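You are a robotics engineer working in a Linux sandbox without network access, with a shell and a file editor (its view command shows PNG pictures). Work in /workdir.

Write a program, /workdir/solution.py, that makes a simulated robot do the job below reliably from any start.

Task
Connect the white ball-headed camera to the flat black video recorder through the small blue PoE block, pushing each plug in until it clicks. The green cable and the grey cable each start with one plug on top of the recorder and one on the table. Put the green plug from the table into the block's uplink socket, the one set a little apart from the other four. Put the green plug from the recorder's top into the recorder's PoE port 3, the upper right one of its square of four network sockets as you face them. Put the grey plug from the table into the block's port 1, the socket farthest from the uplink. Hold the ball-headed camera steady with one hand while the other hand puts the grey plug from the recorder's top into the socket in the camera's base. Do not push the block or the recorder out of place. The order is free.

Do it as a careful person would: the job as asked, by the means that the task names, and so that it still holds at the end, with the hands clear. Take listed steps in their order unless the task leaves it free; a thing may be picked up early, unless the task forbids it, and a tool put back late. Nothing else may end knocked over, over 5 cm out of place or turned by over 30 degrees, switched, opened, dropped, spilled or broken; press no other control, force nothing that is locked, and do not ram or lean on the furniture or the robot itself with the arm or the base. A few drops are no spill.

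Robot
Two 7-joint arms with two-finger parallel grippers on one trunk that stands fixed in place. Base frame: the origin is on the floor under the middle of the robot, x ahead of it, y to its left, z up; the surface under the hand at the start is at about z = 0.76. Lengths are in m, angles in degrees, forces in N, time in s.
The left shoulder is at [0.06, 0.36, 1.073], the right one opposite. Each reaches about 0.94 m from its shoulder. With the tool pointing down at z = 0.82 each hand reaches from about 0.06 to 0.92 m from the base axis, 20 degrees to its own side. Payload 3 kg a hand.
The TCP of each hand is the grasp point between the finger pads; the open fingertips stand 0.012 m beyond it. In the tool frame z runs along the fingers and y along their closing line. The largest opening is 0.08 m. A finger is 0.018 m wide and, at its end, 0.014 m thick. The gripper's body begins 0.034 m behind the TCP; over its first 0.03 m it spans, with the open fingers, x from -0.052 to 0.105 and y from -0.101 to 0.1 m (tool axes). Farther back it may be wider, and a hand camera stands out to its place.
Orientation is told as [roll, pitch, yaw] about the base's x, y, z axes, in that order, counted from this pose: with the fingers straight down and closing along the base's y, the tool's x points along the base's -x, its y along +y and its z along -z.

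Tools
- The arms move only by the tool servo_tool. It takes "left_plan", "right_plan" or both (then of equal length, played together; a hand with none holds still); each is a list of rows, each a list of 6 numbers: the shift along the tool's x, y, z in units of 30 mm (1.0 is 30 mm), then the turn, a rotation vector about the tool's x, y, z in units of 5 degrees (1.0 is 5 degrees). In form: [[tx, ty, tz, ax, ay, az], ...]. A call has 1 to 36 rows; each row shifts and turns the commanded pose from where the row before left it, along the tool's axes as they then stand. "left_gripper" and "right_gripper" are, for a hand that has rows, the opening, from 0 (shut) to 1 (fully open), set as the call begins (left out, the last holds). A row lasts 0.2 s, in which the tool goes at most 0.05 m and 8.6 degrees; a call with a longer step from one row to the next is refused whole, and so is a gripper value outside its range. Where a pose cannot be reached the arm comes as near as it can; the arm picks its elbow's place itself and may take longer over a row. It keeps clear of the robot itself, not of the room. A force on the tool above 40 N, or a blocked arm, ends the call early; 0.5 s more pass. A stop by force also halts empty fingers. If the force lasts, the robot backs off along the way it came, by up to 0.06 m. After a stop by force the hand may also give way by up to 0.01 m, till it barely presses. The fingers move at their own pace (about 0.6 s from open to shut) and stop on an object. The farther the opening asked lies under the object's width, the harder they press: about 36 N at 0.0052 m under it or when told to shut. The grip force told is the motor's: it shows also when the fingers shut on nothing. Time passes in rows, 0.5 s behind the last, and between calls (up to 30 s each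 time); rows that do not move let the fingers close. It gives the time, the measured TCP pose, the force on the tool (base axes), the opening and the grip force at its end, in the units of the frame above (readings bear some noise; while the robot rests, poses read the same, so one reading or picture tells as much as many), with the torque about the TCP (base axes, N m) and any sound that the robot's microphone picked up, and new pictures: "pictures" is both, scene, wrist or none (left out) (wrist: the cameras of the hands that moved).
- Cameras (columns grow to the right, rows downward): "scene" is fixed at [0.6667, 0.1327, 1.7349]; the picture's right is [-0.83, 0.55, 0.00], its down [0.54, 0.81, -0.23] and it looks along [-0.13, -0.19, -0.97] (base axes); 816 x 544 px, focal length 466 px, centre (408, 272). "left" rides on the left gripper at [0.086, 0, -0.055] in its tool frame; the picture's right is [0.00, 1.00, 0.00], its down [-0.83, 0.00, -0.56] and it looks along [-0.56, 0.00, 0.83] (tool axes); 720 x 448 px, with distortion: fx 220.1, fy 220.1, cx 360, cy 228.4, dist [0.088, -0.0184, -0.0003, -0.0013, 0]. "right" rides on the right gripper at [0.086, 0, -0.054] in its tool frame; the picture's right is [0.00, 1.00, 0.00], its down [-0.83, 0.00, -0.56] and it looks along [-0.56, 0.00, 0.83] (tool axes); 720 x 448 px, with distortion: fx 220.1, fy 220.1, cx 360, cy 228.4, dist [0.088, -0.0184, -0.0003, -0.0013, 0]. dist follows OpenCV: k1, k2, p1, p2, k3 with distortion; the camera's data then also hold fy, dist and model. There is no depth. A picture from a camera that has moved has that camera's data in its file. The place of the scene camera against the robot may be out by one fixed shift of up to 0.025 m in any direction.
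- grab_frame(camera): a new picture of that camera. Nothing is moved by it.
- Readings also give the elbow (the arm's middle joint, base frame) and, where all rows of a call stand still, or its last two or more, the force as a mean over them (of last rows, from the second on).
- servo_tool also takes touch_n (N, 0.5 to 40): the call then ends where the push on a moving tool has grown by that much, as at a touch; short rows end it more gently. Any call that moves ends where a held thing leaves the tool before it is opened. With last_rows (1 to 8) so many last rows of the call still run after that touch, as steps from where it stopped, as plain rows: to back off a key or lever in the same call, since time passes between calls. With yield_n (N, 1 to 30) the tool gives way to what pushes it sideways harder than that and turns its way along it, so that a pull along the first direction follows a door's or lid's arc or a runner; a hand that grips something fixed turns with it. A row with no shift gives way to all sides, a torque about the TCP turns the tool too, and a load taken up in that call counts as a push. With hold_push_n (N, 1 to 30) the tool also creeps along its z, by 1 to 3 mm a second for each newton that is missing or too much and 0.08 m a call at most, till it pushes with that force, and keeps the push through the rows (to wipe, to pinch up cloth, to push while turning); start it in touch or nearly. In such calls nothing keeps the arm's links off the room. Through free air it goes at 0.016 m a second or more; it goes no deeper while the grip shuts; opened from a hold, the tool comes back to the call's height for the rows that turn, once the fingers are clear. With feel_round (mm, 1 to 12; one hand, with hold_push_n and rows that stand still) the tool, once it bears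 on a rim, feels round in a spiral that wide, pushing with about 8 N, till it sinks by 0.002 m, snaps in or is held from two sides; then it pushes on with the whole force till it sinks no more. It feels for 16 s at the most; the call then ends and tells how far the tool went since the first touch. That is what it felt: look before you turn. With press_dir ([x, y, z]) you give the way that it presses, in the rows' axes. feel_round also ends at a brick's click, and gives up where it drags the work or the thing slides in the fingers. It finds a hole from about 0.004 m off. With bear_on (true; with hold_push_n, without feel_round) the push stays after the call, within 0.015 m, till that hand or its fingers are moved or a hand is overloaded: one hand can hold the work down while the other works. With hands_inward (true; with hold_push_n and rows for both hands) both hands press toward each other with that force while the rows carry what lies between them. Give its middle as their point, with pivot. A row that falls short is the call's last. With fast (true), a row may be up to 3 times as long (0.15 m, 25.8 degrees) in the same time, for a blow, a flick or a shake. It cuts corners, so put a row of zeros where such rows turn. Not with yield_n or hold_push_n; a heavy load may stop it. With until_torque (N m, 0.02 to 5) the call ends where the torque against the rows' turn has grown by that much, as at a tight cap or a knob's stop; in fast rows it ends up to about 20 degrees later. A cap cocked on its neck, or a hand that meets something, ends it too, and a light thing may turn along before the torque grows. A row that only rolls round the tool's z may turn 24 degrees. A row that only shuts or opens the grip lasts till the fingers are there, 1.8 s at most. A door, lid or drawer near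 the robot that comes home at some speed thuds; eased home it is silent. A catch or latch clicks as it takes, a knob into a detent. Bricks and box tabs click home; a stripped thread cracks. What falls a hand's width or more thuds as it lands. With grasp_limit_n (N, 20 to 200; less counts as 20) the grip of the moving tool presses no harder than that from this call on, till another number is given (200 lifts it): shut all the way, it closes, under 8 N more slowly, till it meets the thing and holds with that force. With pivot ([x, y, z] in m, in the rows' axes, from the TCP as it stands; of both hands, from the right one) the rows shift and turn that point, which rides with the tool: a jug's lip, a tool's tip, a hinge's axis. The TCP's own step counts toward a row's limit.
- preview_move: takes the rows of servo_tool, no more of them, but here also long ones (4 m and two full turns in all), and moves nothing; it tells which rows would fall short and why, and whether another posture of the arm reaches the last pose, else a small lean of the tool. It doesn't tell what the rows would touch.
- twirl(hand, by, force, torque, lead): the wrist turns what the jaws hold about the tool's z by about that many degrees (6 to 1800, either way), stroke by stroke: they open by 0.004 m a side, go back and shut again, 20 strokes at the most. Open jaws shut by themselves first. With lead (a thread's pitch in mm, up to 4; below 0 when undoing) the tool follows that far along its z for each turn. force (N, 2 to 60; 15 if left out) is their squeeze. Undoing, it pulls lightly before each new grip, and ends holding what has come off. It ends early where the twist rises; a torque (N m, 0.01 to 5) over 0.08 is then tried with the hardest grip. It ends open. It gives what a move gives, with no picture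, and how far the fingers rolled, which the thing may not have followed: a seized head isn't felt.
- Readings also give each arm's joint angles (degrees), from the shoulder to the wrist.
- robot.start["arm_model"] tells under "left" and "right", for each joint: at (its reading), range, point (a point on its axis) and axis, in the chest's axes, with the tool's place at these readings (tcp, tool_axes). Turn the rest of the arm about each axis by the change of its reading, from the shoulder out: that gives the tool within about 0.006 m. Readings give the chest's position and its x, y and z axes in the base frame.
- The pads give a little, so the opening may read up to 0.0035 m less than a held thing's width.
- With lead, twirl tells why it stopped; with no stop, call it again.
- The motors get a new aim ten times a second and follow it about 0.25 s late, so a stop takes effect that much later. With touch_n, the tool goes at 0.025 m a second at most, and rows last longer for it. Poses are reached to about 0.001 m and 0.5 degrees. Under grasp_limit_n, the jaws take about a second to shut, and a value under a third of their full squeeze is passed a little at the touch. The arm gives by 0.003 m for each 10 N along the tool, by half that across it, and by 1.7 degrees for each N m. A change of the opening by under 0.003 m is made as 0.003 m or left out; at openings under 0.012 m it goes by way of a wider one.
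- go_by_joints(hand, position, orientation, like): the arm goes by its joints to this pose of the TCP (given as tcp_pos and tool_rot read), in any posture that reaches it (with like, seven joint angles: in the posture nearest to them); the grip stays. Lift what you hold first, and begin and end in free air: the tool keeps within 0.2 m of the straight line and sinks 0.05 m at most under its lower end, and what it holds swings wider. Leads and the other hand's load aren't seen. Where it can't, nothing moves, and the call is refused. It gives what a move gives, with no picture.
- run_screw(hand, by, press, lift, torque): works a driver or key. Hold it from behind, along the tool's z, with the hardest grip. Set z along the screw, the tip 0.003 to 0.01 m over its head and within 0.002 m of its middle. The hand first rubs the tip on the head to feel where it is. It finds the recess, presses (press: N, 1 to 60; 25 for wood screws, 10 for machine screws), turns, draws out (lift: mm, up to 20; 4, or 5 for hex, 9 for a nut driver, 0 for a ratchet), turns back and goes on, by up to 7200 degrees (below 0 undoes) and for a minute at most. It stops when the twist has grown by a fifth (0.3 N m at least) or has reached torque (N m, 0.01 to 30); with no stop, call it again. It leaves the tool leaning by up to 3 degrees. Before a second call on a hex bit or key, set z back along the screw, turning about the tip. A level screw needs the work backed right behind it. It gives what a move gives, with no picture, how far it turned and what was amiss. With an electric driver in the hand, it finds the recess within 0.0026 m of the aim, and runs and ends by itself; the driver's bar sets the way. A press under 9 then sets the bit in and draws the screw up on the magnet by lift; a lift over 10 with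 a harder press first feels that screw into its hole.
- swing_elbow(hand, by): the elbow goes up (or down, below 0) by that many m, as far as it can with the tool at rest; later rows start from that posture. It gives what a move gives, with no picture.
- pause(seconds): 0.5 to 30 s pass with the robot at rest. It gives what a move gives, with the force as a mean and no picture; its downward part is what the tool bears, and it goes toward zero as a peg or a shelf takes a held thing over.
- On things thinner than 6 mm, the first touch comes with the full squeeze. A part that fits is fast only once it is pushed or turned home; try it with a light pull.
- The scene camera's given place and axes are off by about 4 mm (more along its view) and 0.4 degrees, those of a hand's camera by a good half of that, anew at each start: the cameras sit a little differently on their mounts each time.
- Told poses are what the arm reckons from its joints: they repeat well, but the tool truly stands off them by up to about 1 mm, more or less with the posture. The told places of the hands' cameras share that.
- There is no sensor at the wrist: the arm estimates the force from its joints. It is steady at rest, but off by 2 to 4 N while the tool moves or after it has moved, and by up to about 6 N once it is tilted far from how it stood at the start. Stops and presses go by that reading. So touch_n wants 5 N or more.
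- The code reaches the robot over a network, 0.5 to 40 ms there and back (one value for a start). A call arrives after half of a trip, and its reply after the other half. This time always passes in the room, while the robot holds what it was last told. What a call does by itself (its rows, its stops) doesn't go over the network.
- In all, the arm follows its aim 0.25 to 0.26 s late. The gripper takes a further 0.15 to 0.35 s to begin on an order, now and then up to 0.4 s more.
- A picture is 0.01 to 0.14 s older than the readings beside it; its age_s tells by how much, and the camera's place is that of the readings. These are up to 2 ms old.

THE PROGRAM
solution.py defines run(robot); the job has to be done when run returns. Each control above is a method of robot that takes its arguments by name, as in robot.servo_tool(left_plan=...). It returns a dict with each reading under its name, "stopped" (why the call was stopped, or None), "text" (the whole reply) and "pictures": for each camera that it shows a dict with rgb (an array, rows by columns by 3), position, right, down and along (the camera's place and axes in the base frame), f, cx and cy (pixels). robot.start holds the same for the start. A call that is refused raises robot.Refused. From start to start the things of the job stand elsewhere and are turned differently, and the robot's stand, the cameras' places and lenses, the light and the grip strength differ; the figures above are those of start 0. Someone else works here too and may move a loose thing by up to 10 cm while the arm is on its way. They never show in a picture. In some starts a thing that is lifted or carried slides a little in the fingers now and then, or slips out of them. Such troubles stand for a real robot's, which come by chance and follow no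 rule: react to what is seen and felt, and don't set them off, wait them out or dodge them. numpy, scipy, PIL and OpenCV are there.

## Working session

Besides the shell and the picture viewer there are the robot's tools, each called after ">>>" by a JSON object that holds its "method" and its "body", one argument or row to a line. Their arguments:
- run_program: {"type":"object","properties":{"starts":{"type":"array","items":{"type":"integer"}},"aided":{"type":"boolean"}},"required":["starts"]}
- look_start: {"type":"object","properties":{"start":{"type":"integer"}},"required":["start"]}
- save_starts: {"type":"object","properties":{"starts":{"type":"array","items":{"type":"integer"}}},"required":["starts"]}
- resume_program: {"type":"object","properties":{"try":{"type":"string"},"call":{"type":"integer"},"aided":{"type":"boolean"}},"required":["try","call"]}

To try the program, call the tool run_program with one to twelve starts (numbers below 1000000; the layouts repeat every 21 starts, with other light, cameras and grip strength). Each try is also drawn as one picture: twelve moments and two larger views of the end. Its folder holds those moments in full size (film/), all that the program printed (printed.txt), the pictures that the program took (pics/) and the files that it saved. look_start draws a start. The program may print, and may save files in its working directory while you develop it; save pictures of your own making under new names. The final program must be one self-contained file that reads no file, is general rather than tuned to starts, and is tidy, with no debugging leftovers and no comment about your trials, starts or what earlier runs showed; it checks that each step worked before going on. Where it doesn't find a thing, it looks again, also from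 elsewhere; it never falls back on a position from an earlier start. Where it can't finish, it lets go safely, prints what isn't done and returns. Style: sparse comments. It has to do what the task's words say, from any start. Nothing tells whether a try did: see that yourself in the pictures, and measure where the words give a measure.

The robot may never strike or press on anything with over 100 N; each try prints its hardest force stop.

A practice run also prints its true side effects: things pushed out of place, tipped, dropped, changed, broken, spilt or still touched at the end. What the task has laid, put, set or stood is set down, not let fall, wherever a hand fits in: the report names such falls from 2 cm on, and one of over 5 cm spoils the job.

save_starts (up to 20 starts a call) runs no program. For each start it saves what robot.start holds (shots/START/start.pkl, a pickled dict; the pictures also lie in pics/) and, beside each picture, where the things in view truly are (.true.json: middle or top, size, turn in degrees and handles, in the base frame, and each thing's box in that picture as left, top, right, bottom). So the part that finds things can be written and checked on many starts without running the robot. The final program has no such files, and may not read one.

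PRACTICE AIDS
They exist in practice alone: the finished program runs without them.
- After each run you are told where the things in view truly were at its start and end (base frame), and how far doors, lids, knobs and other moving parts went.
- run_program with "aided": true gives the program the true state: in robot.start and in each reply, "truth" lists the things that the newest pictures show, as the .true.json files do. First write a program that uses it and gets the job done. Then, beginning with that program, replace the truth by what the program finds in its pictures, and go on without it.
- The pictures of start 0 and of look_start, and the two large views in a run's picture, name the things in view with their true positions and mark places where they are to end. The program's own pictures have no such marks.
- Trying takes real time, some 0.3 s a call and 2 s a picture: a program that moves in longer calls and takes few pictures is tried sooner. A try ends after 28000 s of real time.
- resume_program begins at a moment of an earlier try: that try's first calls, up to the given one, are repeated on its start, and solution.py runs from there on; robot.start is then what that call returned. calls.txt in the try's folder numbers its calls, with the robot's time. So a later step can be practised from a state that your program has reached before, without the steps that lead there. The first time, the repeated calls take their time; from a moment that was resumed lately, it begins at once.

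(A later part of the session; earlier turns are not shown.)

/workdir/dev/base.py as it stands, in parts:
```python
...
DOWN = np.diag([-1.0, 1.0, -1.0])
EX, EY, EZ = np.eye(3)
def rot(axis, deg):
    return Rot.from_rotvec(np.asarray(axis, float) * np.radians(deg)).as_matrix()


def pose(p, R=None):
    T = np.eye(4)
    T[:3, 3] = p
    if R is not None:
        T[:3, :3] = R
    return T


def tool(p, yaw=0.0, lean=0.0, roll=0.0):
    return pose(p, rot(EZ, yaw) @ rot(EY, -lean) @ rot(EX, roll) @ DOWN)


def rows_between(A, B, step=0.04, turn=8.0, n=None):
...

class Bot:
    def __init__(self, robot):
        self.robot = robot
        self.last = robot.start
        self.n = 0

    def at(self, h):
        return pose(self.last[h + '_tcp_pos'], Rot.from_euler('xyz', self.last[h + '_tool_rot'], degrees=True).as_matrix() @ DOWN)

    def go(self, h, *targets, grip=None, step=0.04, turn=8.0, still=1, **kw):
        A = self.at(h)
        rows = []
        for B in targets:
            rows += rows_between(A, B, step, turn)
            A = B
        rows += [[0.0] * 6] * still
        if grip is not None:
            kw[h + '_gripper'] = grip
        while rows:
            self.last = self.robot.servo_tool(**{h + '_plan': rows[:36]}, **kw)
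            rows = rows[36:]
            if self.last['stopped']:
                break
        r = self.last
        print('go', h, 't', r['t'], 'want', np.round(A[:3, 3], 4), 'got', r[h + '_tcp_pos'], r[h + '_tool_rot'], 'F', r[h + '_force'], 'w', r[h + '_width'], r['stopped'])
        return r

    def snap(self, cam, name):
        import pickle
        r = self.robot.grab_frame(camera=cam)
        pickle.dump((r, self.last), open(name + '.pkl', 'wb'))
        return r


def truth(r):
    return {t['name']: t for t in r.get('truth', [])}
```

>>> {"method": "run_program", "body": {
  "starts": [14],
  "aided": true
}}

```text
start 14: the program ran to its end; ended at 26 s after 25 calls; force stops 0; side effects: none; picture: runs/004_start14/film.png
truly, at the start (base frame, m): second green network plug middle [0.72, 0.18, 0.765], turned -90.0 degrees; poe block uplink port middle [0.843, 0.209, 0.774], turned -90.0 degrees; first green network plug middle [0.692, -0.306, 0.813], turned -55.0 degrees; second grey network plug middle [0.69, 0.29, 0.765], turned -90.0 degrees; first poe block port middle [0.843, 0.299, 0.774], turned -90.0 degrees; turret camera middle [0.61, 0.02, 0.776], turned -90.0 degrees; first grey network plug middle [0.67, -0.18, 0.812], turned -90.0 degrees; turret camera network port middle [0.566, 0.02, 0.771], turned -90.0 degrees; recorder poe adapter lead middle [0.541, 0.367, 0.765]; first grey network plug latch middle [0.683, -0.18, 0.816], turned to -0.0 degrees (shut 0.0, open 8.0); camera adapter lead middle [0.59, 0.373, 0.771]; first green network plug latch middle [0.702, -0.298, 0.818], turned to -0.0 degrees (shut 0.0, open 8.0); turret camera head middle [0.617, 0.02, 0.817], turned to -0.0 degrees (shut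 0.0, open 60.0); recorder poe power plug middle [0.5, 0.41, 0.765], turned 180.0 degrees; second grey network plug latch middle [0.704, 0.29, 0.77], turned to -0.0 degrees (shut 0.0, open 8.0); camera power plug middle [0.67, 0.39, 0.765], turned 180.0 degrees
truly, at the end (base frame, m): second green network plug middle [0.834, 0.208, 0.773], turned -89.0 degrees; poe block uplink port middle [0.852, 0.208, 0.774], turned -89.0 degrees; first green network plug middle [0.691, -0.306, 0.813], turned -55.0 degrees; second grey network plug middle [0.69, 0.29, 0.765], turned -90.0 degrees; first poe block port middle [0.851, 0.298, 0.774], turned -89.0 degrees; turret camera middle [0.61, 0.02, 0.776], turned -90.0 degrees; first grey network plug middle [0.67, -0.18, 0.812], turned -90.0 degrees; second green network plug latch middle [0.848, 0.208, 0.778], turned to -0.0 degrees (shut 0.0, open 8.0); first blue network plug latch middle [0.811, 0.15, 0.77], turned to -0.0 degrees (shut 0.0, open 8.0); first blue network plug middle [0.825, 0.15, 0.765], turned 90.0 degrees; standalone poe block middle [0.883, 0.252, 0.775], turned -89.0 degrees; poe block power plug middle [0.898, 0.325, 0.776], turned -179.0 degrees; second blue network plug latch middle [0.811, 0.07, 0.77], turned to -0.0 degrees (shut 0.0, open 8.0); second blue network plug middle [0.825, 0.07, 0.765], turned 90.0 degrees; blue network cable middle [0.946, 0.11, 0.763]; poe block adapter lead middle [0.928, 0.423, 0.769]
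truly, parts that move: first grey network plug latch turns from 0 (shut) to 8 (open) degrees: -0 at the start, -0 to -0 on the way, -0 at the end; first green network plug latch turns from 0 (shut) to 8 (open) degrees: -0 at the start, -0 to -0 on the way, -0 at the end; turret camera head turns from 0 (shut) to 60 (open) degrees: -0 at the start, -0 to -0 on the way, -0 at the end; second grey network plug latch turns from 0 (shut) to 8 (open) degrees: -0 at the start, -0 to -0 on the way, -0 at the end; second green network plug latch turns from 0 (shut) to 8 (open) degrees: -0 at the start, -0 to 2.5 on the way, -0 at the end; first blue network plug latch turns from 0 (shut) to 8 (open) degrees: -0 at the start, -0 to -0 on the way, -0 at the end; second blue network plug latch turns from 0 (shut) to 8 (open) degrees: -0 at the start, -0 to -0 on the way, -0 at the end
), ('pictures', {})]
5 [0.8156, 0.2091, 0.7822] [0.0, -0.1, 0.0] [-1.3, 1.7, -2.4] [-0.27, -0.12, 0.03] None [('stopped', None), ('t', 16.2), ('pictures', {})]
6 [0.8176, 0.2083, 0.7817] [-0.1, -0.2, -0.1] [-1.1, -1.0, -2.0] [-0.08, -0.06, 0.1] None [('stopped', None), ('t', 17.4), ('pictures', {})]
7 [0.8195, 0.2087, 0.7822] [0.0, -0.1, -0.1] [-2.2, -1.3, -3.6] [-0.07, 0.02, -0.12] None [('stopped', None), ('t', 18.5), ('pictures', {})]
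8 [0.8216, 0.2091, 0.7819] [-0.1, -0.2, -0.1] [-2.6, -0.4, -2.5] [-0.23, -0.13, 0.0] None [('stopped', None), ('t', 19.7), ('pictures', {})]
9 [0.8233, 0.2091, 0.7822] [0.0, -0.2, 0.1] [-3.9, -0.7, -0.5] [-0.18, -0.01, 0.22] None [('stopped', None), ('t', 20.8), ('heard', 'snap'), ('pictures', {})]
10 [0.8259, 0.2091, 0.7823] [0.0, -0.1, 0.1] [-4.4, 0.2, 0.0] [-0.17, -0.23, 0.26] None [('stopped', None), ('t', 22.0), ('pictures', {})]
11 [0.8274, 0.2087, 0.7823] [0.0, -0.2, 0.1] [-3.2, -1.4, -0.9] [-0.01, -0.24, 0.27] None [('stopped', None), ('t', 23.1), ('pictures', {})]
t: 23.1
left_tcp_pos: [0.8274, 0.2087, 0.7823]
left_tool_rot: [0.0, -0.2, 0.1]
left_force: [-3.2, -1.4, -0.9]
left_mean force: [-3.77, -1.1, -0.41]
left_moment: [-0.01, -0.24, 0.27]
left_width: 0.0125
left_grasp_force: 33.3
left_joint angles: [8.7, 67.3, 4.5, 54.3, -4.9, 58.4, 13.1]
left_elbow: [0.3791, 0.3051, 1.119]
right_tcp_pos: [0.5615, -0.2184, 1.1215]
right_tool_rot: [0.0, 0.0, -0.1]
right_force: [-0.4, 0.6, -1.5]
right_mean force: [-0.4, 0.67, -1.58]
right_moment: [-0.09, -0.1, 0.02]
right_width: 0.08
right_grasp_force: 0.1
right_joint angles: [9.8, -6.5, 5.7, 118.5, 0.7, 67.9, 15.3]
right_elbow: [0.1039, -0.3439, 1.3961]
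left joints allow a turn about the tool's z of: [230.0, -110.0]
chest position: [-0.0, -0.0001, 1.073]
chest axes: [[1.0, 0.0, 0.0], [0.0, 1.0, 0.0], [0.0, 0.0, 1.0]]
    second green network plug ([0.834, 0.208, 0.773], -90.0, 90, None)
    standalone poe block ([0.883, 0.252, 0.775], -89.0, 0, None)
    second green network plug latch ([0.848, 0.208, 0.778], None, None, -0.0)
go left t 24.9 want [0.8274 0.2087 0.7823] got [0.8276, 0.2088, 0.7825] [0.0, -0.1, 0.1] F [-1.8, -1.3, -0.2] w 0.0276 None
go left t 26.1 want [0.8276 0.2088 0.8225] got [0.8279, 0.209, 0.823] [0.0, -0.2, 0.1] F [-1.4, 0.7, -1.6] w 0.0276 None
    second green network plug ([0.834, 0.208, 0.773], -89.0, 90, None)
    standalone poe block ([0.883, 0.252, 0.775], -89.0, 0, None)
    second green network plug latch ([0.848, 0.208, 0.778], None, None, -0.0)
```

```bash
cd /workdir; head -22 runs/004_start14/printed.txt | cut -c1-180; cat > dev/tile.py <<'E'
import pickle,sys,cv2,numpy as np
d=sys.argv[1]; names=sys.argv[2].split(','); x,y,w,h,s,nc=map(int,sys.argv[3:9])
ims=[]
for n in names:
    r,l=pickle.load(open(f'{d}/{n}.pkl','rb'))
    im=list(r['pictures'].values())[0]['rgb'][y:y+h,x:x+w,::-1]
    im=(255*(im/255.)**.8).astype(np.uint8)
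    ims.append(cv2.resize(im,None,fx=s,fy=s,interpolation=cv2.INTER_CUBIC)[::-1,::-1])
while len(ims)%nc: ims.append(0*ims[0])
cv2.imwrite('view/a.png',np.vstack([np.hstack(ims[i:i+nc]) for i in range(0,len(ims),nc)]))
E
python3 dev/tile.py runs/004_start14 a1,a2,a3,a4,a5,a6 300 260 120 130 4 3
```

```text
go left t 2.6 want [0.713 0.18  0.804] got [0.7124, 0.1795, 0.8043] [0.0, -0.1, 0.0] F [-1.8, 1.4, -0.6] w 0.0325 None
go left t 4.1 want [0.713 0.18  0.774] got [0.7132, 0.18, 0.7742] [0.0, -0.2, 0.0] F [-1.2, 0.4, 0.5] w 0.0325 None
go left t 5.9 want [0.7132 0.18   0.7742] got [0.7132, 0.18, 0.7742] [0.0, -0.2, 0.0] F [-1.2, 0.2, 0.5] w 0.0125 None
33.0
    second green network plug ([0.72, 0.179, 0.765], -91.0, 90, None)
go left t 8.1 want [0.791  0.209  0.7825] got [0.7916, 0.2094, 0.7819] [0.0, 0.3, 0.0] F [-1.2, 0.5, -0.8] w 0.0125 None
    second green network plug ([0.798, 0.209, 0.773], -91.0, 90, None)
go left t 9.3 want [0.804  0.209  0.7825] got [0.8037, 0.2087, 0.7828] [0.0, -0.2, -0.1] F [-0.8, 0.4, -0.3] w 0.0125 None
    second green network plug ([0.811, 0.208, 0.774], -91.0, 90, None)
0 [0.8058, 0.2093, 0.7826] [0.0, -0.2, 0.0] [-0.3, -0.1, -0.7] [0.16, -0.01, -0.12] None [('stopped', None), ('t', 10.5), ('pictures', {})]
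1 [0.8074, 0.2091, 0.7825] [0.0, -0.2, 0.0] [-0.8, -0.6, -0.8] [0.12, -0.05, -0.17] None [('stopped', None), ('t', 11.7), ('pictures', {})]
2 [0.8097, 0.2086, 0.7824] [0.0, -0.2, 0.0] [-0.5, -0.7, -0.1] [0.11, -0.13, -0.11] None [('stopped', None), ('t', 12.8), ('pictures', {})]
3 [0.8117, 0.2086, 0.7826] [0.0, -0.2, 0.0] [-0.4, 0.7, -0.5] [-0.07, -0.16, -0.09] None [('stopped', None), ('t', 13.9), ('pictures', {})]
4 [0.8138, 0.2086, 0.7822] [0.0, -0.2, 0.0] [-0.6, 1.0, -1.4] [-0.1, -0.16, 0.0] None [('stopped', None), ('t', 15.1), ('pictures', {})]
5 [0.8156, 0.2091, 0.7822] [0.0, -0.1, 0.0] [-1.3, 1.7, -2.4] [-0.27, -0.12, 0.03] None [('stopped', None), ('t', 16.2), ('pictures', {})]
6 [0.8176, 0.2083, 0.7817] [-0.1, -0.2, -0.1] [-1.1, -1.0, -2.0] [-0.08, -0.06, 0.1] None [('stopped', None), ('t', 17.4), ('pictures', {})]
7 [0.8195, 0.2087, 0.7822] [0.0, -0.1, -0.1] [-2.2, -1.3, -3.6] [-0.07, 0.02, -0.12] None [('stopped', None), ('t', 18.5), ('pictures', {})]
8 [0.8216, 0.2091, 0.7819] [-0.1, -0.2, -0.1] [-2.6, -0.4, -2.5] [-0.23, -0.13, 0.0] None [('stopped', None), ('t', 19.7), ('pictures', {})]
9 [0.8233, 0.2091, 0.7822] [0.0, -0.2, 0.1] [-3.9, -0.7, -0.5] [-0.18, -0.01, 0.22] None [('stopped', None), ('t', 20.8), ('heard', 'snap'), ('pictures', {})]
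10 [0.8259, 0.2091, 0.7823] [0.0, -0.1, 0.1] [-4.4, 0.2, 0.0] [-0.17, -0.23, 0.26] None [('stopped', None), ('t', 22.0), ('pictures', {})]
11 [0.8274, 0.2087, 0.7823] [0.0, -0.2, 0.1] [-3.2, -1.4, -0.9] [-0.01, -0.24, 0.27] None [('stopped', None), ('t', 23.1), ('pictures', {})]
t: 23.1
```

View /workdir/view/a.png

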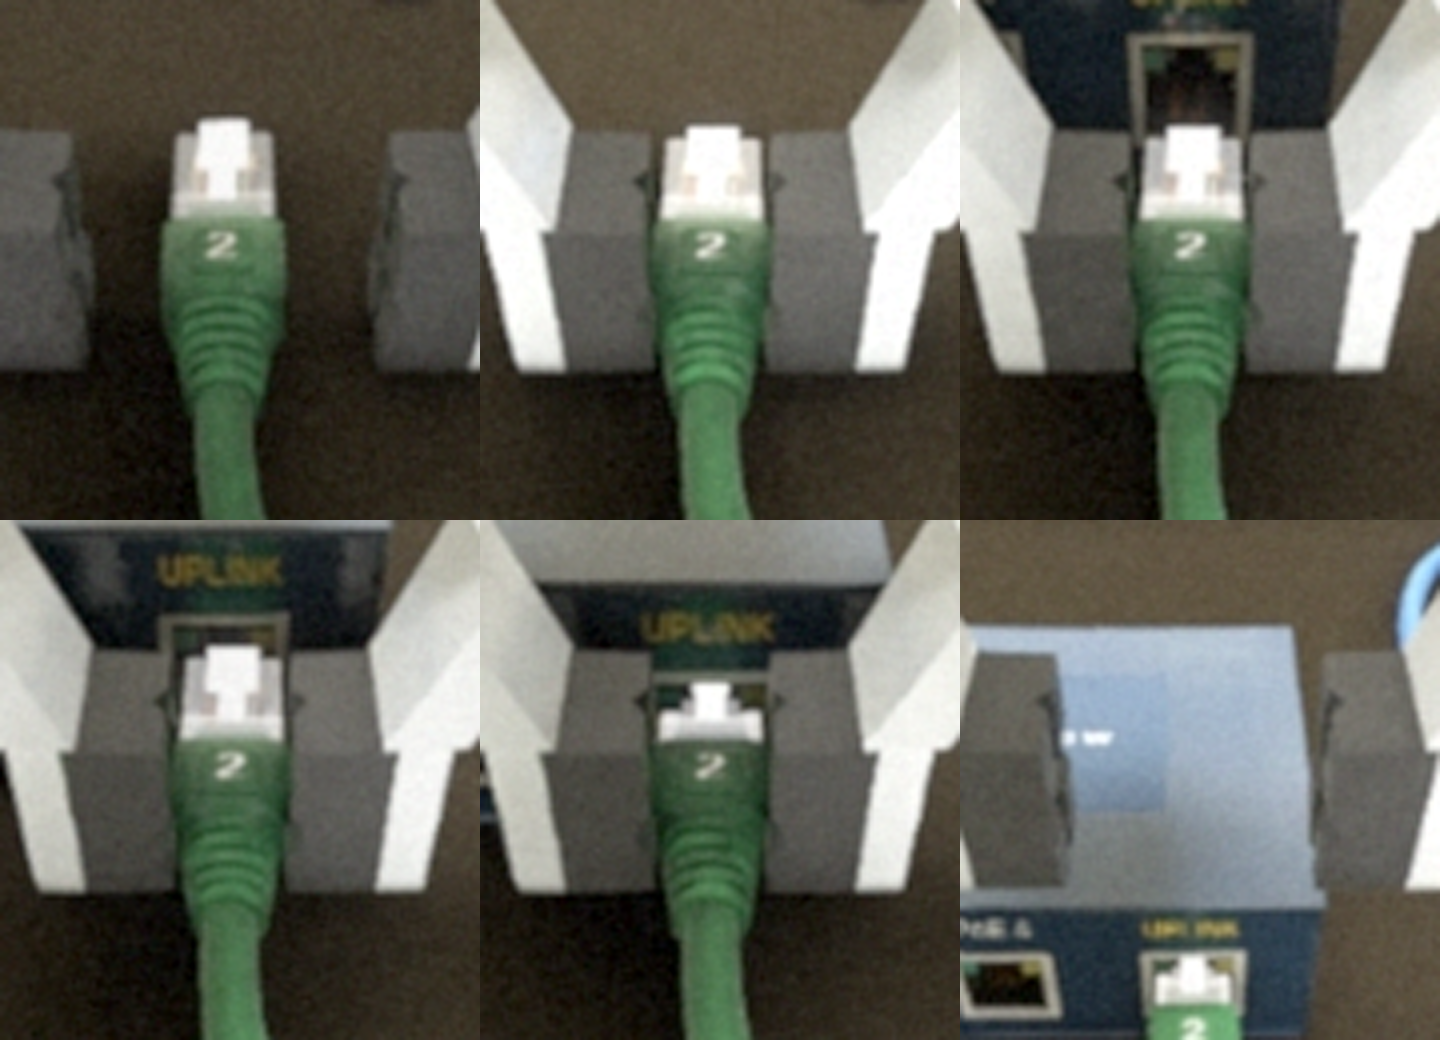

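```bash
cd /workdir; cat > dev/e3.py <<'E'
def run(robot):
    b = Bot(robot)
    def raw(rows, **kw):
        b.last = r = robot.servo_tool(left_plan=rows, **kw)
        print('  ', r['t'], r['left_tcp_pos'], r['left_tool_rot'], r['left_force'], r['stopped'])
    b.go('left', tool([0.80, 0.25, 0.85]))
    print('tiny steps y 0.1mm')
    for k in range(10): raw([[0, 0.1 / 30, 0, 0, 0, 0]])
    print('zero')
    for k in range(2): raw([[0] * 6] * 3)
    print('back and forth 5 mm')
    for k in range(8): raw([[(-1) ** k * 5 / 30, 0, 0, 0, 0, 0]])
    print('slow back and forth 5 mm')
    for k in range(6): raw([[(-1) ** k * 0.5 / 30, 0, 0, 0, 0, 0]] * 10)
    print('correct')
    for k in range(6): b.go('left', tool([0.81, 0.26, 0.85]))
    for lean in (22, 25, 28, 31):
        A = b.at('left')
        r = robot.preview_move(left_plan=rows_between(A, tool([0.9135, 0.209, 0.779], 0, lean)))
        print(lean, r['text'][:400], [k for k in r])
    b.go('left', tool([0.88, 0.209, 0.82], 0, 28))
    for k in range(8): raw(rows_between(tool([0, 0, 0], 0, 28), tool([0.004, 0, 0], 0, 28)))
    print(b.last['left_joint angles'])
    b.go('left', tool([0.6, 0.1, 1.0]), grip=0.16)
    b.go('right', tool([0.6, -0.2, 1.03], 90, 34), grip=1)
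    b.snap('right', 'a1')
    b.go('right', tool([0.6, -0.09, 1.01], 90, 34), grip=1)
    b.snap('right', 'a2')
    b.go('left', tool([0.6, 0.1, 1.0], 90), grip=1)
    b.snap('right', 'a3')
    print(b.last['text'])
E
cat dev/base.py dev/e3.py > solution.py
```

```text
(no output)
```

>>> {"method": "run_program", "body": {
  "starts": [4]
}}

```text
start 4: the program ran to its end; ended at 57 s after 53 calls; force stops 0; side effects: none; picture: runs/005_start4/film.png
truly, at the start (base frame, m): second green network plug middle [0.82, 0.18, 0.765], turned -90.0 degrees; poe block uplink port middle [0.943, 0.209, 0.774], turned -90.0 degrees; first green network plug middle [0.792, -0.306, 0.813], turned -55.0 degrees; third poe port middle [0.725, -0.244, 0.791], turned -55.0 degrees; second grey network plug middle [0.79, 0.29, 0.765], turned -90.0 degrees; first poe block port middle [0.943, 0.299, 0.774], turned -90.0 degrees; turret camera middle [0.71, 0.02, 0.776], turned -90.0 degrees; first grey network plug middle [0.77, -0.18, 0.812], turned -90.0 degrees; turret camera network port middle [0.666, 0.02, 0.771], turned -90.0 degrees; first grey network plug latch middle [0.784, -0.18, 0.816], turned to -0.0 degrees (shut 0.0, open 8.0); recorder poe adapter lead middle [0.641, 0.368, 0.765]; recorder poe power plug middle [0.6, 0.41, 0.765], turned 180.0 degrees; camera adapter lead middle [0.69, 0.373, 0.771]; first green network plug latch middle [0.802, -0.298, 0.818], turned to -0.0 degrees (shut 0.0, open 8.0); turret camera head middle [0.717, 0.02, 0.817], turned to -0.0 degrees (shut 0.0, open 60.0); grey network cable middle [0.72, 0.0, 0.768]
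truly, at the end (base frame, m): second green network plug middle [0.82, 0.18, 0.765], turned -90.0 degrees; poe block uplink port middle [0.943, 0.209, 0.774], turned -90.0 degrees; first green network plug middle [0.792, -0.306, 0.813], turned -55.0 degrees; second grey network plug middle [0.79, 0.29, 0.765], turned -90.0 degrees; first poe block port middle [0.943, 0.299, 0.774], turned -90.0 degrees; turret camera middle [0.71, 0.02, 0.776], turned -90.0 degrees; first grey network plug middle [0.77, -0.18, 0.812], turned -90.0 degrees; turret camera network port middle [0.666, 0.02, 0.771], turned -90.0 degrees; turret camera head middle [0.717, 0.02, 0.817], turned to -0.0 degrees (shut 0.0, open 60.0); grey network cable middle [0.72, 0.0, 0.768]; first grey network plug latch middle [0.784, -0.18, 0.816], turned to -0.0 degrees (shut 0.0, open 8.0); second green network plug latch middle [0.833, 0.18, 0.77], turned to -0.0 degrees (shut 0.0, open 8.0); green network cable middle [0.859, -0.128, 0.79]; first green network plug latch middle [0.802, -0.298, 0.818], turned to -0.0 degrees (shut 0.0, open 8.0); recorder poe adapter lead middle [0.641, 0.368, 0.765]; second grey network plug latch middle [0.804, 0.29, 0.77], turned to -0.0 degrees (shut 0.0, open 8.0)
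truly, parts that move: first grey network plug latch turns from 0 (shut) to 8 (open) degrees: -0 at the start, -0 to -0 on the way, -0 at the end; first green network plug latch turns from 0 (shut) to 8 (open) degrees: -0 at the start, -0 to -0 on the way, -0 at the end; turret camera head turns from 0 (shut) to 60 (open) degrees: -0 at the start, -0 to -0 on the way, -0 at the end; second grey network plug latch turns from 0 (shut) to 8 (open) degrees: -0 at the start, -0 to -0 on the way, -0 at the end; second green network plug latch turns from 0 (shut) to 8 (open) degrees: -0 at the start, -0 to -0 on the way, -0 at the end; first blue network plug latch turns from 0 (shut) to 8 (open) degrees: -0 at the start, -0 to -0 on the way, -0 at the end; second blue network plug latch turns from 0 (shut) to 8 (open) degrees: -0 at the start, -0 to -0 on the way, -0 at the end
ft t 37.6 want [0.81 0.26 0.85] got [0.8098, 0.2599, 0.8498] [0.0, 0.1, 0.0] F [-1.8, 0.4, 1.2] w 0.08 None
go left t 38.5 want [0.81 0.26 0.85] got [0.8098, 0.2599, 0.8497] [0.0, 0.1, 0.0] F [-1.8, 0.6, 1.0] w 0.08 None
22 every row is in reach ['stopped', 'text', 'every row is in reach', 'pictures']
25 every row is in reach ['stopped', 'text', 'every row is in reach', 'pictures']
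28 every row is in reach ['stopped', 'text', 'every row is in reach', 'pictures']
31 every row is in reach ['stopped', 'text', 'every row is in reach', 'pictures']
go left t 40.0 want [0.88  0.209 0.82 ] got [0.8798, 0.2097, 0.8205] [0.3, -28.2, -0.1] F [-1.3, -0.4, 1.0] w 0.08 None
   40.8 [0.8836, 0.209, 0.8208] [0.3, -28.2, -0.1] [-2.2, 0.3, 0.0] None
   41.7 [0.8882, 0.209, 0.8204] [0.3, -28.2, -0.1] [-2.3, 0.3, -0.1] None
   42.4 [0.8917, 0.2095, 0.82] [0.2, -28.2, -0.1] [-3.3, -1.0, 0.1] None
   43.1 [0.8953, 0.2092, 0.8204] [0.2, -28.2, -0.1] [-2.5, 0.6, 0.6] None
   43.8 [0.9001, 0.2095, 0.8207] [0.3, -28.2, -0.1] [-1.7, 0.7, 0.0] None
   44.5 [0.9043, 0.2094, 0.8202] [0.3, -28.3, -0.1] [-1.4, -0.3, -0.5] None
   45.2 [0.9078, 0.2094, 0.8205] [0.3, -28.2, -0.1] [-2.1, -1.1, -0.4] None
   45.9 [0.9116, 0.2093, 0.8205] [0.3, -28.2, -0.1] [-2.5, 1.2, -0.2] None
[12.2, 69.6, -3.2, 53.8, -5.8, 29.0, 16.1]
go left t 48.6 want [0.6 0.1 1. ] got [0.5996, 0.1011, 0.9995] [-0.2, -0.1, -0.1] F [-0.4, -0.3, 0.4] w 0.0125 None
go right t 51.8 want [ 0.6  -0.2   1.03] got [0.6002, -0.2001, 1.0301] [-0.2, -34.2, 90.0] F [0.5, 0.1, 0.3] w 0.08 None
go right t 53.9 want [ 0.6  -0.09  1.01] got [0.5998, -0.0916, 1.0094] [0.1, -33.7, 90.2] F [-0.1, 1.1, 0.6] w 0.08 None
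go left t 57.0 want [0.6 0.1 1. ] got [0.6002, 0.0991, 1.0001] [0.0, 0.0, 90.0] F [-1.5, 0.7, -0.2] w 0.08 None
t: 57.0
left_tcp_pos: [0.6002, 0.0991, 1.0001]
left_tool_rot: [0.0, 0.0, 90.0]
left_force: [-1.5, 0.7, -0.2]
left_moment: [0.11, -0.16, -0.25]
left_width: 0.08
left_grasp_force: 0.1
left_joint angles: [30.5, 13.0, -5.0, 112.5, 1.3, 54.6, 114.9]
left_elbow: [0.1941, 0.289, 1.362]
right_tcp_pos: [0.5998, -0.0915, 1.0094]
right_tool_rot: [0.1, -33.7, 90.2]
right_force: [0.2, 1.1, 0.9]
right_moment: [-0.1, -0.05, 0.1]
right_width: 0.08
right_grasp_force: 0.1
right_joint angles: [21.7, 9.7, -1.6, 119.7, 45.3, 47.8, -100.6]
right_elbow: [0.1863, -0.3118, 1.3711]
left joints allow a turn about the tool's z of: [330.0, 0.0]
chest position: [-0.0, 0.0, 1.073]
chest axes: [[1.0, 0.0, 0.0], [0.0, 1.0, 0.0], [0.0, 0.0, 1.0]]
```

```bash
cd /workdir; head -36 runs/005_start4/printed.txt | cut -c1-120; python3 dev/tile.py runs/005_start4 a2,a3 230 130 260 300 3 2
```

```text
go left t 2.9 want [0.8  0.25 0.85] got [0.8001, 0.2494, 0.85] [0.0, 0.1, 0.0] F [-1.0, 0.6, 0.1] w 0.08 None
tiny steps y 0.1mm
   3.6 [0.8001, 0.2495, 0.8502] [0.0, 0.1, 0.0] [-1.1, 0.7, -0.2] None
   4.3 [0.8001, 0.2495, 0.8502] [0.0, 0.1, 0.0] [-0.9, 0.5, -0.1] None
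   5.1 [0.8001, 0.2495, 0.8501] [0.0, 0.1, 0.0] [-1.1, 0.7, -0.2] None
   5.8 [0.8005, 0.2504, 0.8501] [0.0, 0.1, 0.0] [-1.5, -1.0, -0.5] None
   6.5 [0.8005, 0.2502, 0.8501] [0.0, 0.1, 0.0] [-1.4, -1.0, -0.6] None
   7.2 [0.8005, 0.2502, 0.8502] [0.0, 0.1, 0.0] [-1.7, -1.0, -0.5] None
   7.9 [0.8005, 0.2502, 0.8501] [0.0, 0.1, 0.0] [-1.5, -1.0, -0.6] None
   8.6 [0.8005, 0.2502, 0.8501] [0.0, 0.1, 0.0] [-1.4, -0.9, -0.7] None
   9.3 [0.8005, 0.2502, 0.8501] [0.0, 0.1, 0.0] [-1.4, -1.0, -0.5] None
   10.1 [0.8005, 0.2502, 0.8501] [0.0, 0.1, 0.0] [-1.5, -0.9, -0.5] None
zero
   11.2 [0.8005, 0.2503, 0.8501] [0.0, 0.1, 0.0] [-1.4, -0.9, -0.6] None
   12.3 [0.8005, 0.2502, 0.8501] [0.0, 0.1, 0.0] [-1.5, -0.9, -0.4] None
back and forth 5 mm
   13.0 [0.7954, 0.2505, 0.8503] [0.0, 0.0, 0.0] [-0.4, -1.5, 0.4] None
   13.7 [0.8006, 0.2507, 0.8505] [0.0, 0.1, 0.0] [0.0, -0.2, 0.7] None
   14.4 [0.795, 0.2504, 0.8497] [0.0, 0.1, 0.0] [-0.1, 0.1, -0.2] None
   15.1 [0.8003, 0.2503, 0.8503] [0.0, 0.1, 0.0] [-3.5, 0.7, -0.7] None
   15.8 [0.7953, 0.2503, 0.8503] [0.0, 0.0, 0.0] [-0.2, 0.6, 0.6] None
   16.5 [0.8, 0.2506, 0.8503] [0.0, 0.1, 0.0] [-1.4, 0.7, 0.3] None
   17.3 [0.7957, 0.2506, 0.8506] [0.0, 0.0, 0.0] [0.3, -0.8, -0.1] None
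   18.0 [0.8001, 0.2508, 0.8502] [0.0, 0.1, 0.0] [-0.9, -0.6, 0.9] None
slow back and forth 5 mm
   20.5 [0.7955, 0.2509, 0.8504] [0.0, 0.1, 0.0] [1.5, 0.6, 0.4] None
   23.0 [0.801, 0.251, 0.8505] [0.0, 0.1, 0.0] [-2.8, -0.4, 1.1] None
   25.5 [0.7948, 0.2505, 0.8505] [0.0, 0.0, 0.0] [-1.2, 0.2, 0.8] None
   28.0 [0.8003, 0.2508, 0.85] [0.0, 0.1, 0.0] [-0.3, 0.0, 0.8] None
   30.5 [0.795, 0.2508, 0.8504] [0.0, 0.0, 0.0] [0.7, -0.9, 0.1] None
   33.0 [0.8004, 0.2502, 0.8502] [0.0, 0.1, 0.0] [-2.4, 0.1, 1.4] None
correct
go left t 34.0 want [0.81 0.26 0.85] got [0.8097, 0.2607, 0.85] [0.0, 0.1, 0.0] F [-1.7, -1.3, 1.0] w 0.08 None
go left t 34.9 want [0.81 0.26 0.85] got [0.8103, 0.2593, 0.8501] [0.0, 0.1, 0.0] F [-1.4, -0.8, 1.9] w 0.08 None
go left t 35.8 want [0.81 0.26 0.85] got [0.8096, 0.2605, 0.8494] [-0.2, -0.4, 0.0] F [-0.6, -1.0, 2.0] w 0.08 None
go left t 36.7 want [0.81 0.26 0.85] got [0.8106, 0.2601, 0.8508] [0.0, 0.1, 0.0] F [-0.3, -1.2, -0.2] w 0.08 None
```

View /workdir/view/a.png

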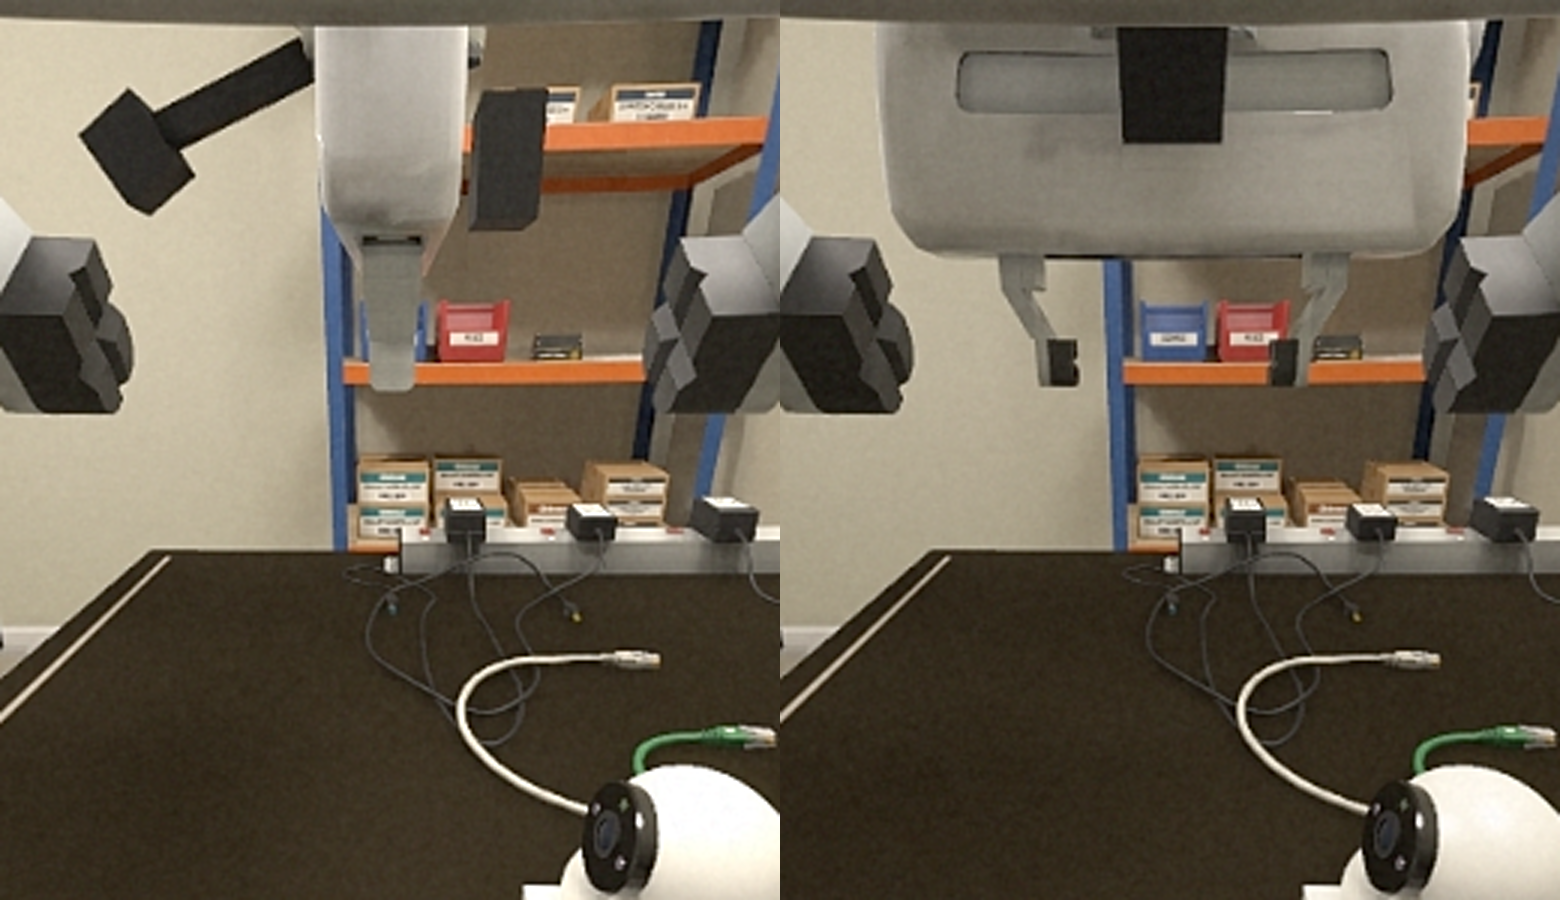

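```bash
cd /workdir; cat > dev/vis0.py <<'E'
import numpy as np, cv2, pickle
class View:
    def __init__(s, pic):
        s.rgb = pic['rgb']; s.p = np.array(pic['position'], float)
        R = np.array([pic['right'], pic['down'], pic['along']], float)
        u, _, v = np.linalg.svd(R); s.R = u @ v
        s.f = pic['f']; s.c = np.array([pic['cx'], pic['cy']]); s.k = np.array(pic.get('dist', np.zeros(5)))
    def project(s, P):
        q = (P - s.p) @ s.R.T
        x, y = q[..., 0] / q[..., 2], q[..., 1] / q[..., 2]
        r = x * x + y * y; k = s.k
        g = 1 + r * (k[0] + r * k[1])
        return np.stack([x * g + 2 * k[2] * x * y + k[3] * (r + 2 * x * x), y * g + k[2] * (r + 2 * y * y) + 2 * k[3] * x * y], -1) * s.f + s.c
def load(f):
    r, l = pickle.load(open(f, 'rb'))
    return View(list(r['pictures'].values())[0]), r, l
def rect(v, o, a, b, w, h, res=1e-4, g=0.7, grid=True):
    U, V = np.meshgrid(np.arange(-w / 2, w / 2, res), np.arange(h / 2, -h / 2, -res))
    uv = v.project(np.array(o) + U[..., None] * np.array(a) + V[..., None] * np.array(b)).astype(np.float32)
    im = cv2.remap(v.rgb, uv[..., 0], uv[..., 1], cv2.INTER_CUBIC)[:, :, ::-1]
    im = (255 * (im / 255.) ** g).astype(np.uint8)
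    if grid:
        for k in range(-60, 61):
            x = int(round((k * 0.005 + w / 2) / res)); y = int(round((h / 2 - k * 0.005) / res))
            for j in range(-60, 61):
                yy = int(round((h / 2 - j * 0.005) / res))
                cv2.circle(im, (x, yy), 2 if k and j else 3, (0, 0, 255) if k and j else (0, 255, 255), -1)
    return im
E
python3 - <<'E'
import sys; sys.path.insert(0,'dev')
from vis0 import *
d='runs/003_start14/'
v,_,_=load(d+'a3.pkl'); A=rect(v,[0.8355,0.254,0.774],[0,-1,0],[0,0,1],0.14,0.04)
c,s=np.cos(np.radians(35)),np.sin(np.radians(35))
v,_,_=load(d+'a7.pkl'); B=rect(v,[0.625-0.0075*c,-0.244-0.0075*s,0.791],[s,-c,0],[0,0,1],0.1,0.07)
v,_,_=load(d+'a8.pkl'); C=rect(v,[0.5585,0.02,0.771],[0,-1,0],[0,0,1],0.04,0.07)
cv2.imwrite('view/a.png',np.vstack([A[:,:1400],np.hstack([B[:700,:1000],C[:700,:400]])]))
E
```

```text
(no output)
```

View /workdir/view/a.png

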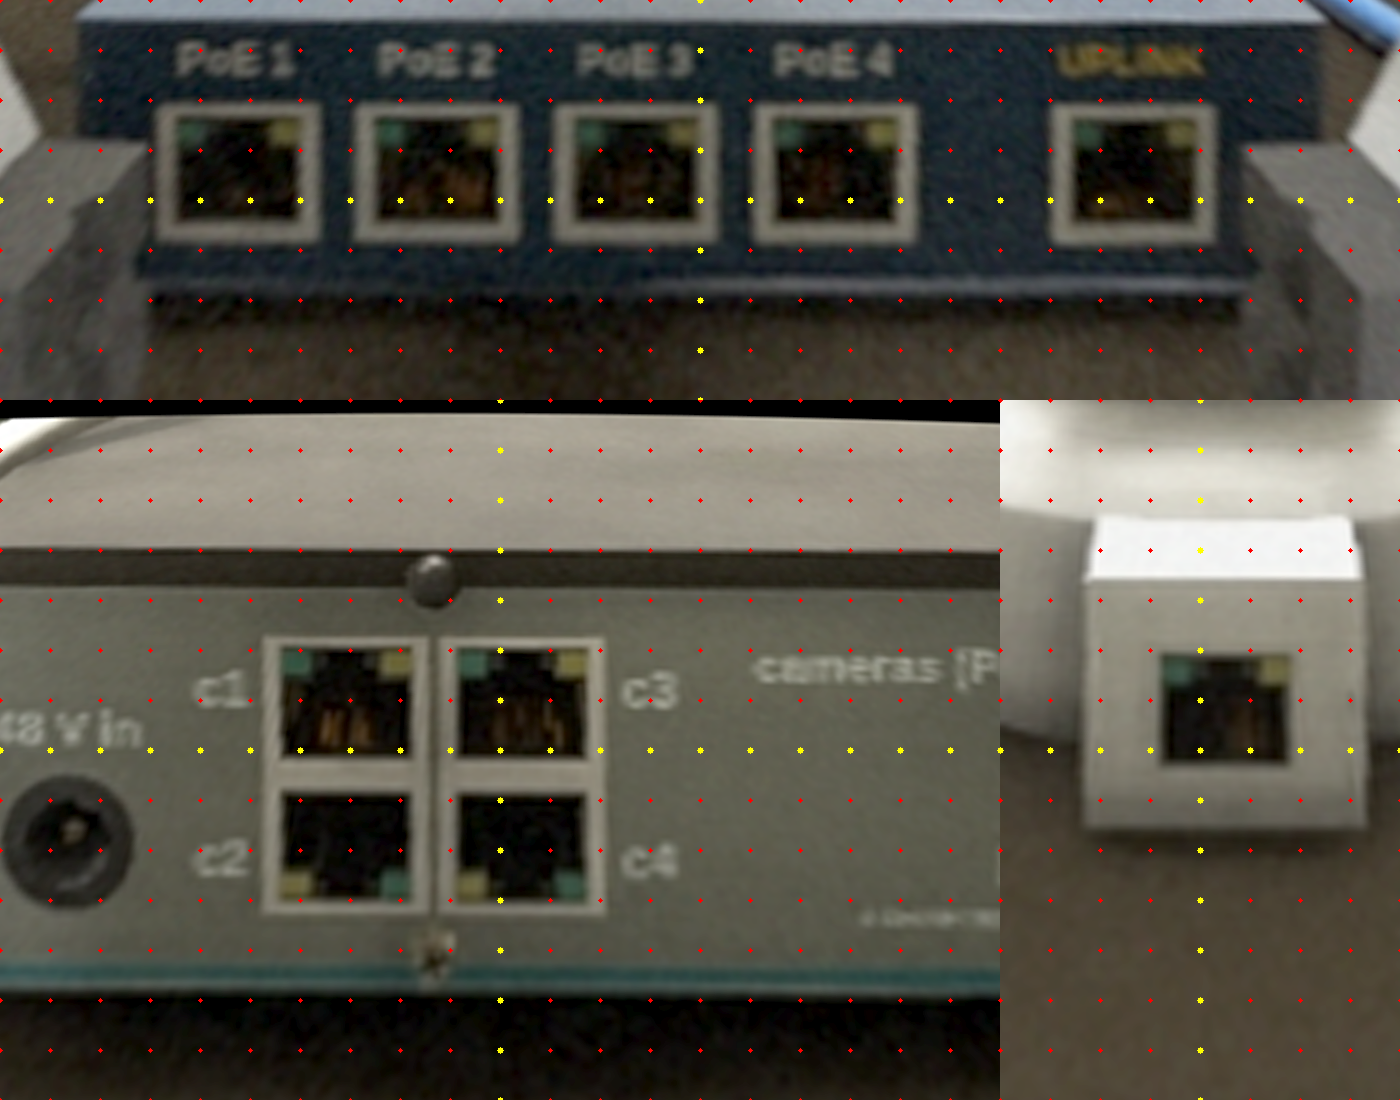

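```bash
cd /workdir; python3 - <<'E'
s=open('dev/base.py').read()
s=s[:s.index('class Bot:')]+'''class Bot:
    def __init__(self, robot):
        self.robot = robot
        self.last = robot.start
        self.aim = {h: self.at(h) for h in ('left', 'right')}
        self.n = 0

    def at(self, h):
        return pose(self.last[h + '_tcp_pos'], Rot.from_euler('xyz', self.last[h + '_tool_rot'], degrees=True).as_matrix() @ DOWN)

    def go(self, h, *targets, grip=None, step=0.04, turn=8.0, still=0, **kw):
        A = self.aim[h]
        rows = []
        for B in targets:
            rows += rows_between(A, B, step, turn)
            A = B
        rows += [[0.0] * 6] * still
        if grip is not None:
            kw[h + '_gripper'] = grip
        while rows:
            self.last = self.robot.servo_tool(**{h + '_plan': rows[:36]}, **kw)
            rows = rows[36:]
            if self.last['stopped']:
                break
        r = self.last
        err = self.at(h)[:3, 3] - A[:3, 3]
        ang = np.degrees(Rot.from_matrix(self.at(h)[:3, :3] @ A[:3, :3].T).magnitude())
        self.aim[h] = self.at(h) if r['stopped'] or np.linalg.norm(err) > 0.006 else A
        print('go', h, 't', r['t'], 'want', np.round(A[:3, 3], 4), 'err', np.round(err * 1000, 1), round(ang, 1), 'F', r[h + '_force'], 'w', r[h + '_width'], r['stopped'] or '', r.get('heard', ''))
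        if np.linalg.norm(err) > 0.006: print(r['text'][:300])
        return r

    def snap(self, cam, name):
        import pickle
        r = self.robot.grab_frame(camera=cam)
        pickle.dump((r, self.last), open(name + '.pkl', 'wb'))
        return r


def truth(r):
    return {t['name']: t for t in r.get('truth', [])}


def shift(T, x=0.0, y=0.0, z=0.0):
    return T @ pose([x, y, z])


def up(T, z):
    return pose([0, 0, z]) @ T
'''
open('dev/base.py','w').write(s)
E
cat > dev/e4.py <<'E'
KNOWN = {}
def look(b, cam, name, *names):
    T = truth(b.snap(cam, name)); KNOWN.update(T)
    for n in names:
        t = T.get(n)
        print('   ', name, n, t and (t['centre'], t.get('yaw'), t.get('tilt'), t.get('now')))

def frame(n):
    t = KNOWN[n]
    return pose(t['centre'], rot(EZ, t['yaw'] + 90))

def plug_in(b, h, tag, plug, port, lean=25, before=None):
    G = tool([-0.0065, 0, 0.0107], 0, lean)
    b.go(h, up(frame(plug) @ G, 0.07), grip=0.4)
    look(b, h, tag + '0', plug)
    P = frame(plug)
    b.go(h, up(P @ G, 0.025))
    look(b, h, tag + '1', plug)
    b.go(h, P @ G, step=0.012)
    look(b, h, tag + '2', plug)
    b.go(h, grip=0.0, still=4)
    look(b, h, tag + '3', plug)
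    S = shift(frame(port), -0.018, 0, -0.001)
    hi = max(P[2, 3], S[2, 3]) + 0.03
    b.go(h, up(P @ G, hi - P[2, 3]), up(shift(S, -0.05) @ G, hi - S[2, 3]), step=0.02)
    look(b, h, tag + '4', plug, port)
    if before: before()
    S = shift(frame(port), -0.018, 0, -0.001)
    b.go(h, shift(S, -0.04, 0, 0.012) @ G, step=0.02)
    look(b, h, tag + '5', plug, port)
    b.go(h, shift(S, -0.02) @ G, step=0.01)
    look(b, h, tag + '6', plug, port)
    b.go(h, shift(S, -0.006) @ G, step=0.003)
    look(b, h, tag + '7', plug, port)
    for x in np.arange(-0.003, 0.008, 0.001):
        if b.go(h, shift(S, x) @ G).get('heard'): break
    look(b, h, tag + '8', plug, port)
    b.go(h, grip=0.25, still=4)
    b.go(h, up(b.aim[h], 0.06))
    look(b, h, tag + '9', plug, port)

def run(robot):
    b = Bot(robot)
    KNOWN.update(truth(robot.start))
    plug_in(b, 'left', 'a', 'second green network plug', 'poe block uplink port')
    plug_in(b, 'left', 'b', 'second grey network plug', 'first poe block port')
    b.go('left', tool([0.55, 0.25, 1.0]))
    b.go('right', tool([0.55, -0.25, 0.9]))
    look(b, 'right', 'x')
    plug_in(b, 'right', 'c', 'first green network plug', 'third poe port')
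    b.go('right', up(b.aim['right'], 0.04))
    def hold():
        C = shift(frame('turret camera'), 0.007)
        C[2, 3] = 0.823
        H = C @ tool([0, 0, 0], -180, 10)
        b.go('left', tool([0.6, 0.25, 0.97], -90), tool([0.65, 0.2, 0.95], -175), grip=1)
        b.go('left', up(H, 0.08))
        look(b, 'left', 'h0')
        b.go('left', H, step=0.02)
        look(b, 'left', 'h1')
        b.go('left', grip=0, still=4)
        look(b, 'left', 'h2', 'turret camera', 'turret camera head')
        look(b, 'scene', 'h3')
        print(b.last['left_joint angles'])
    plug_in(b, 'right', 'd', 'first grey network plug', 'turret camera network port', before=hold)
    b.go('left', grip=1, still=4)
    b.go('left', up(b.aim['left'], 0.1))
E
cat dev/base.py dev/e4.py > solution.py
```

```text
(no output)
```

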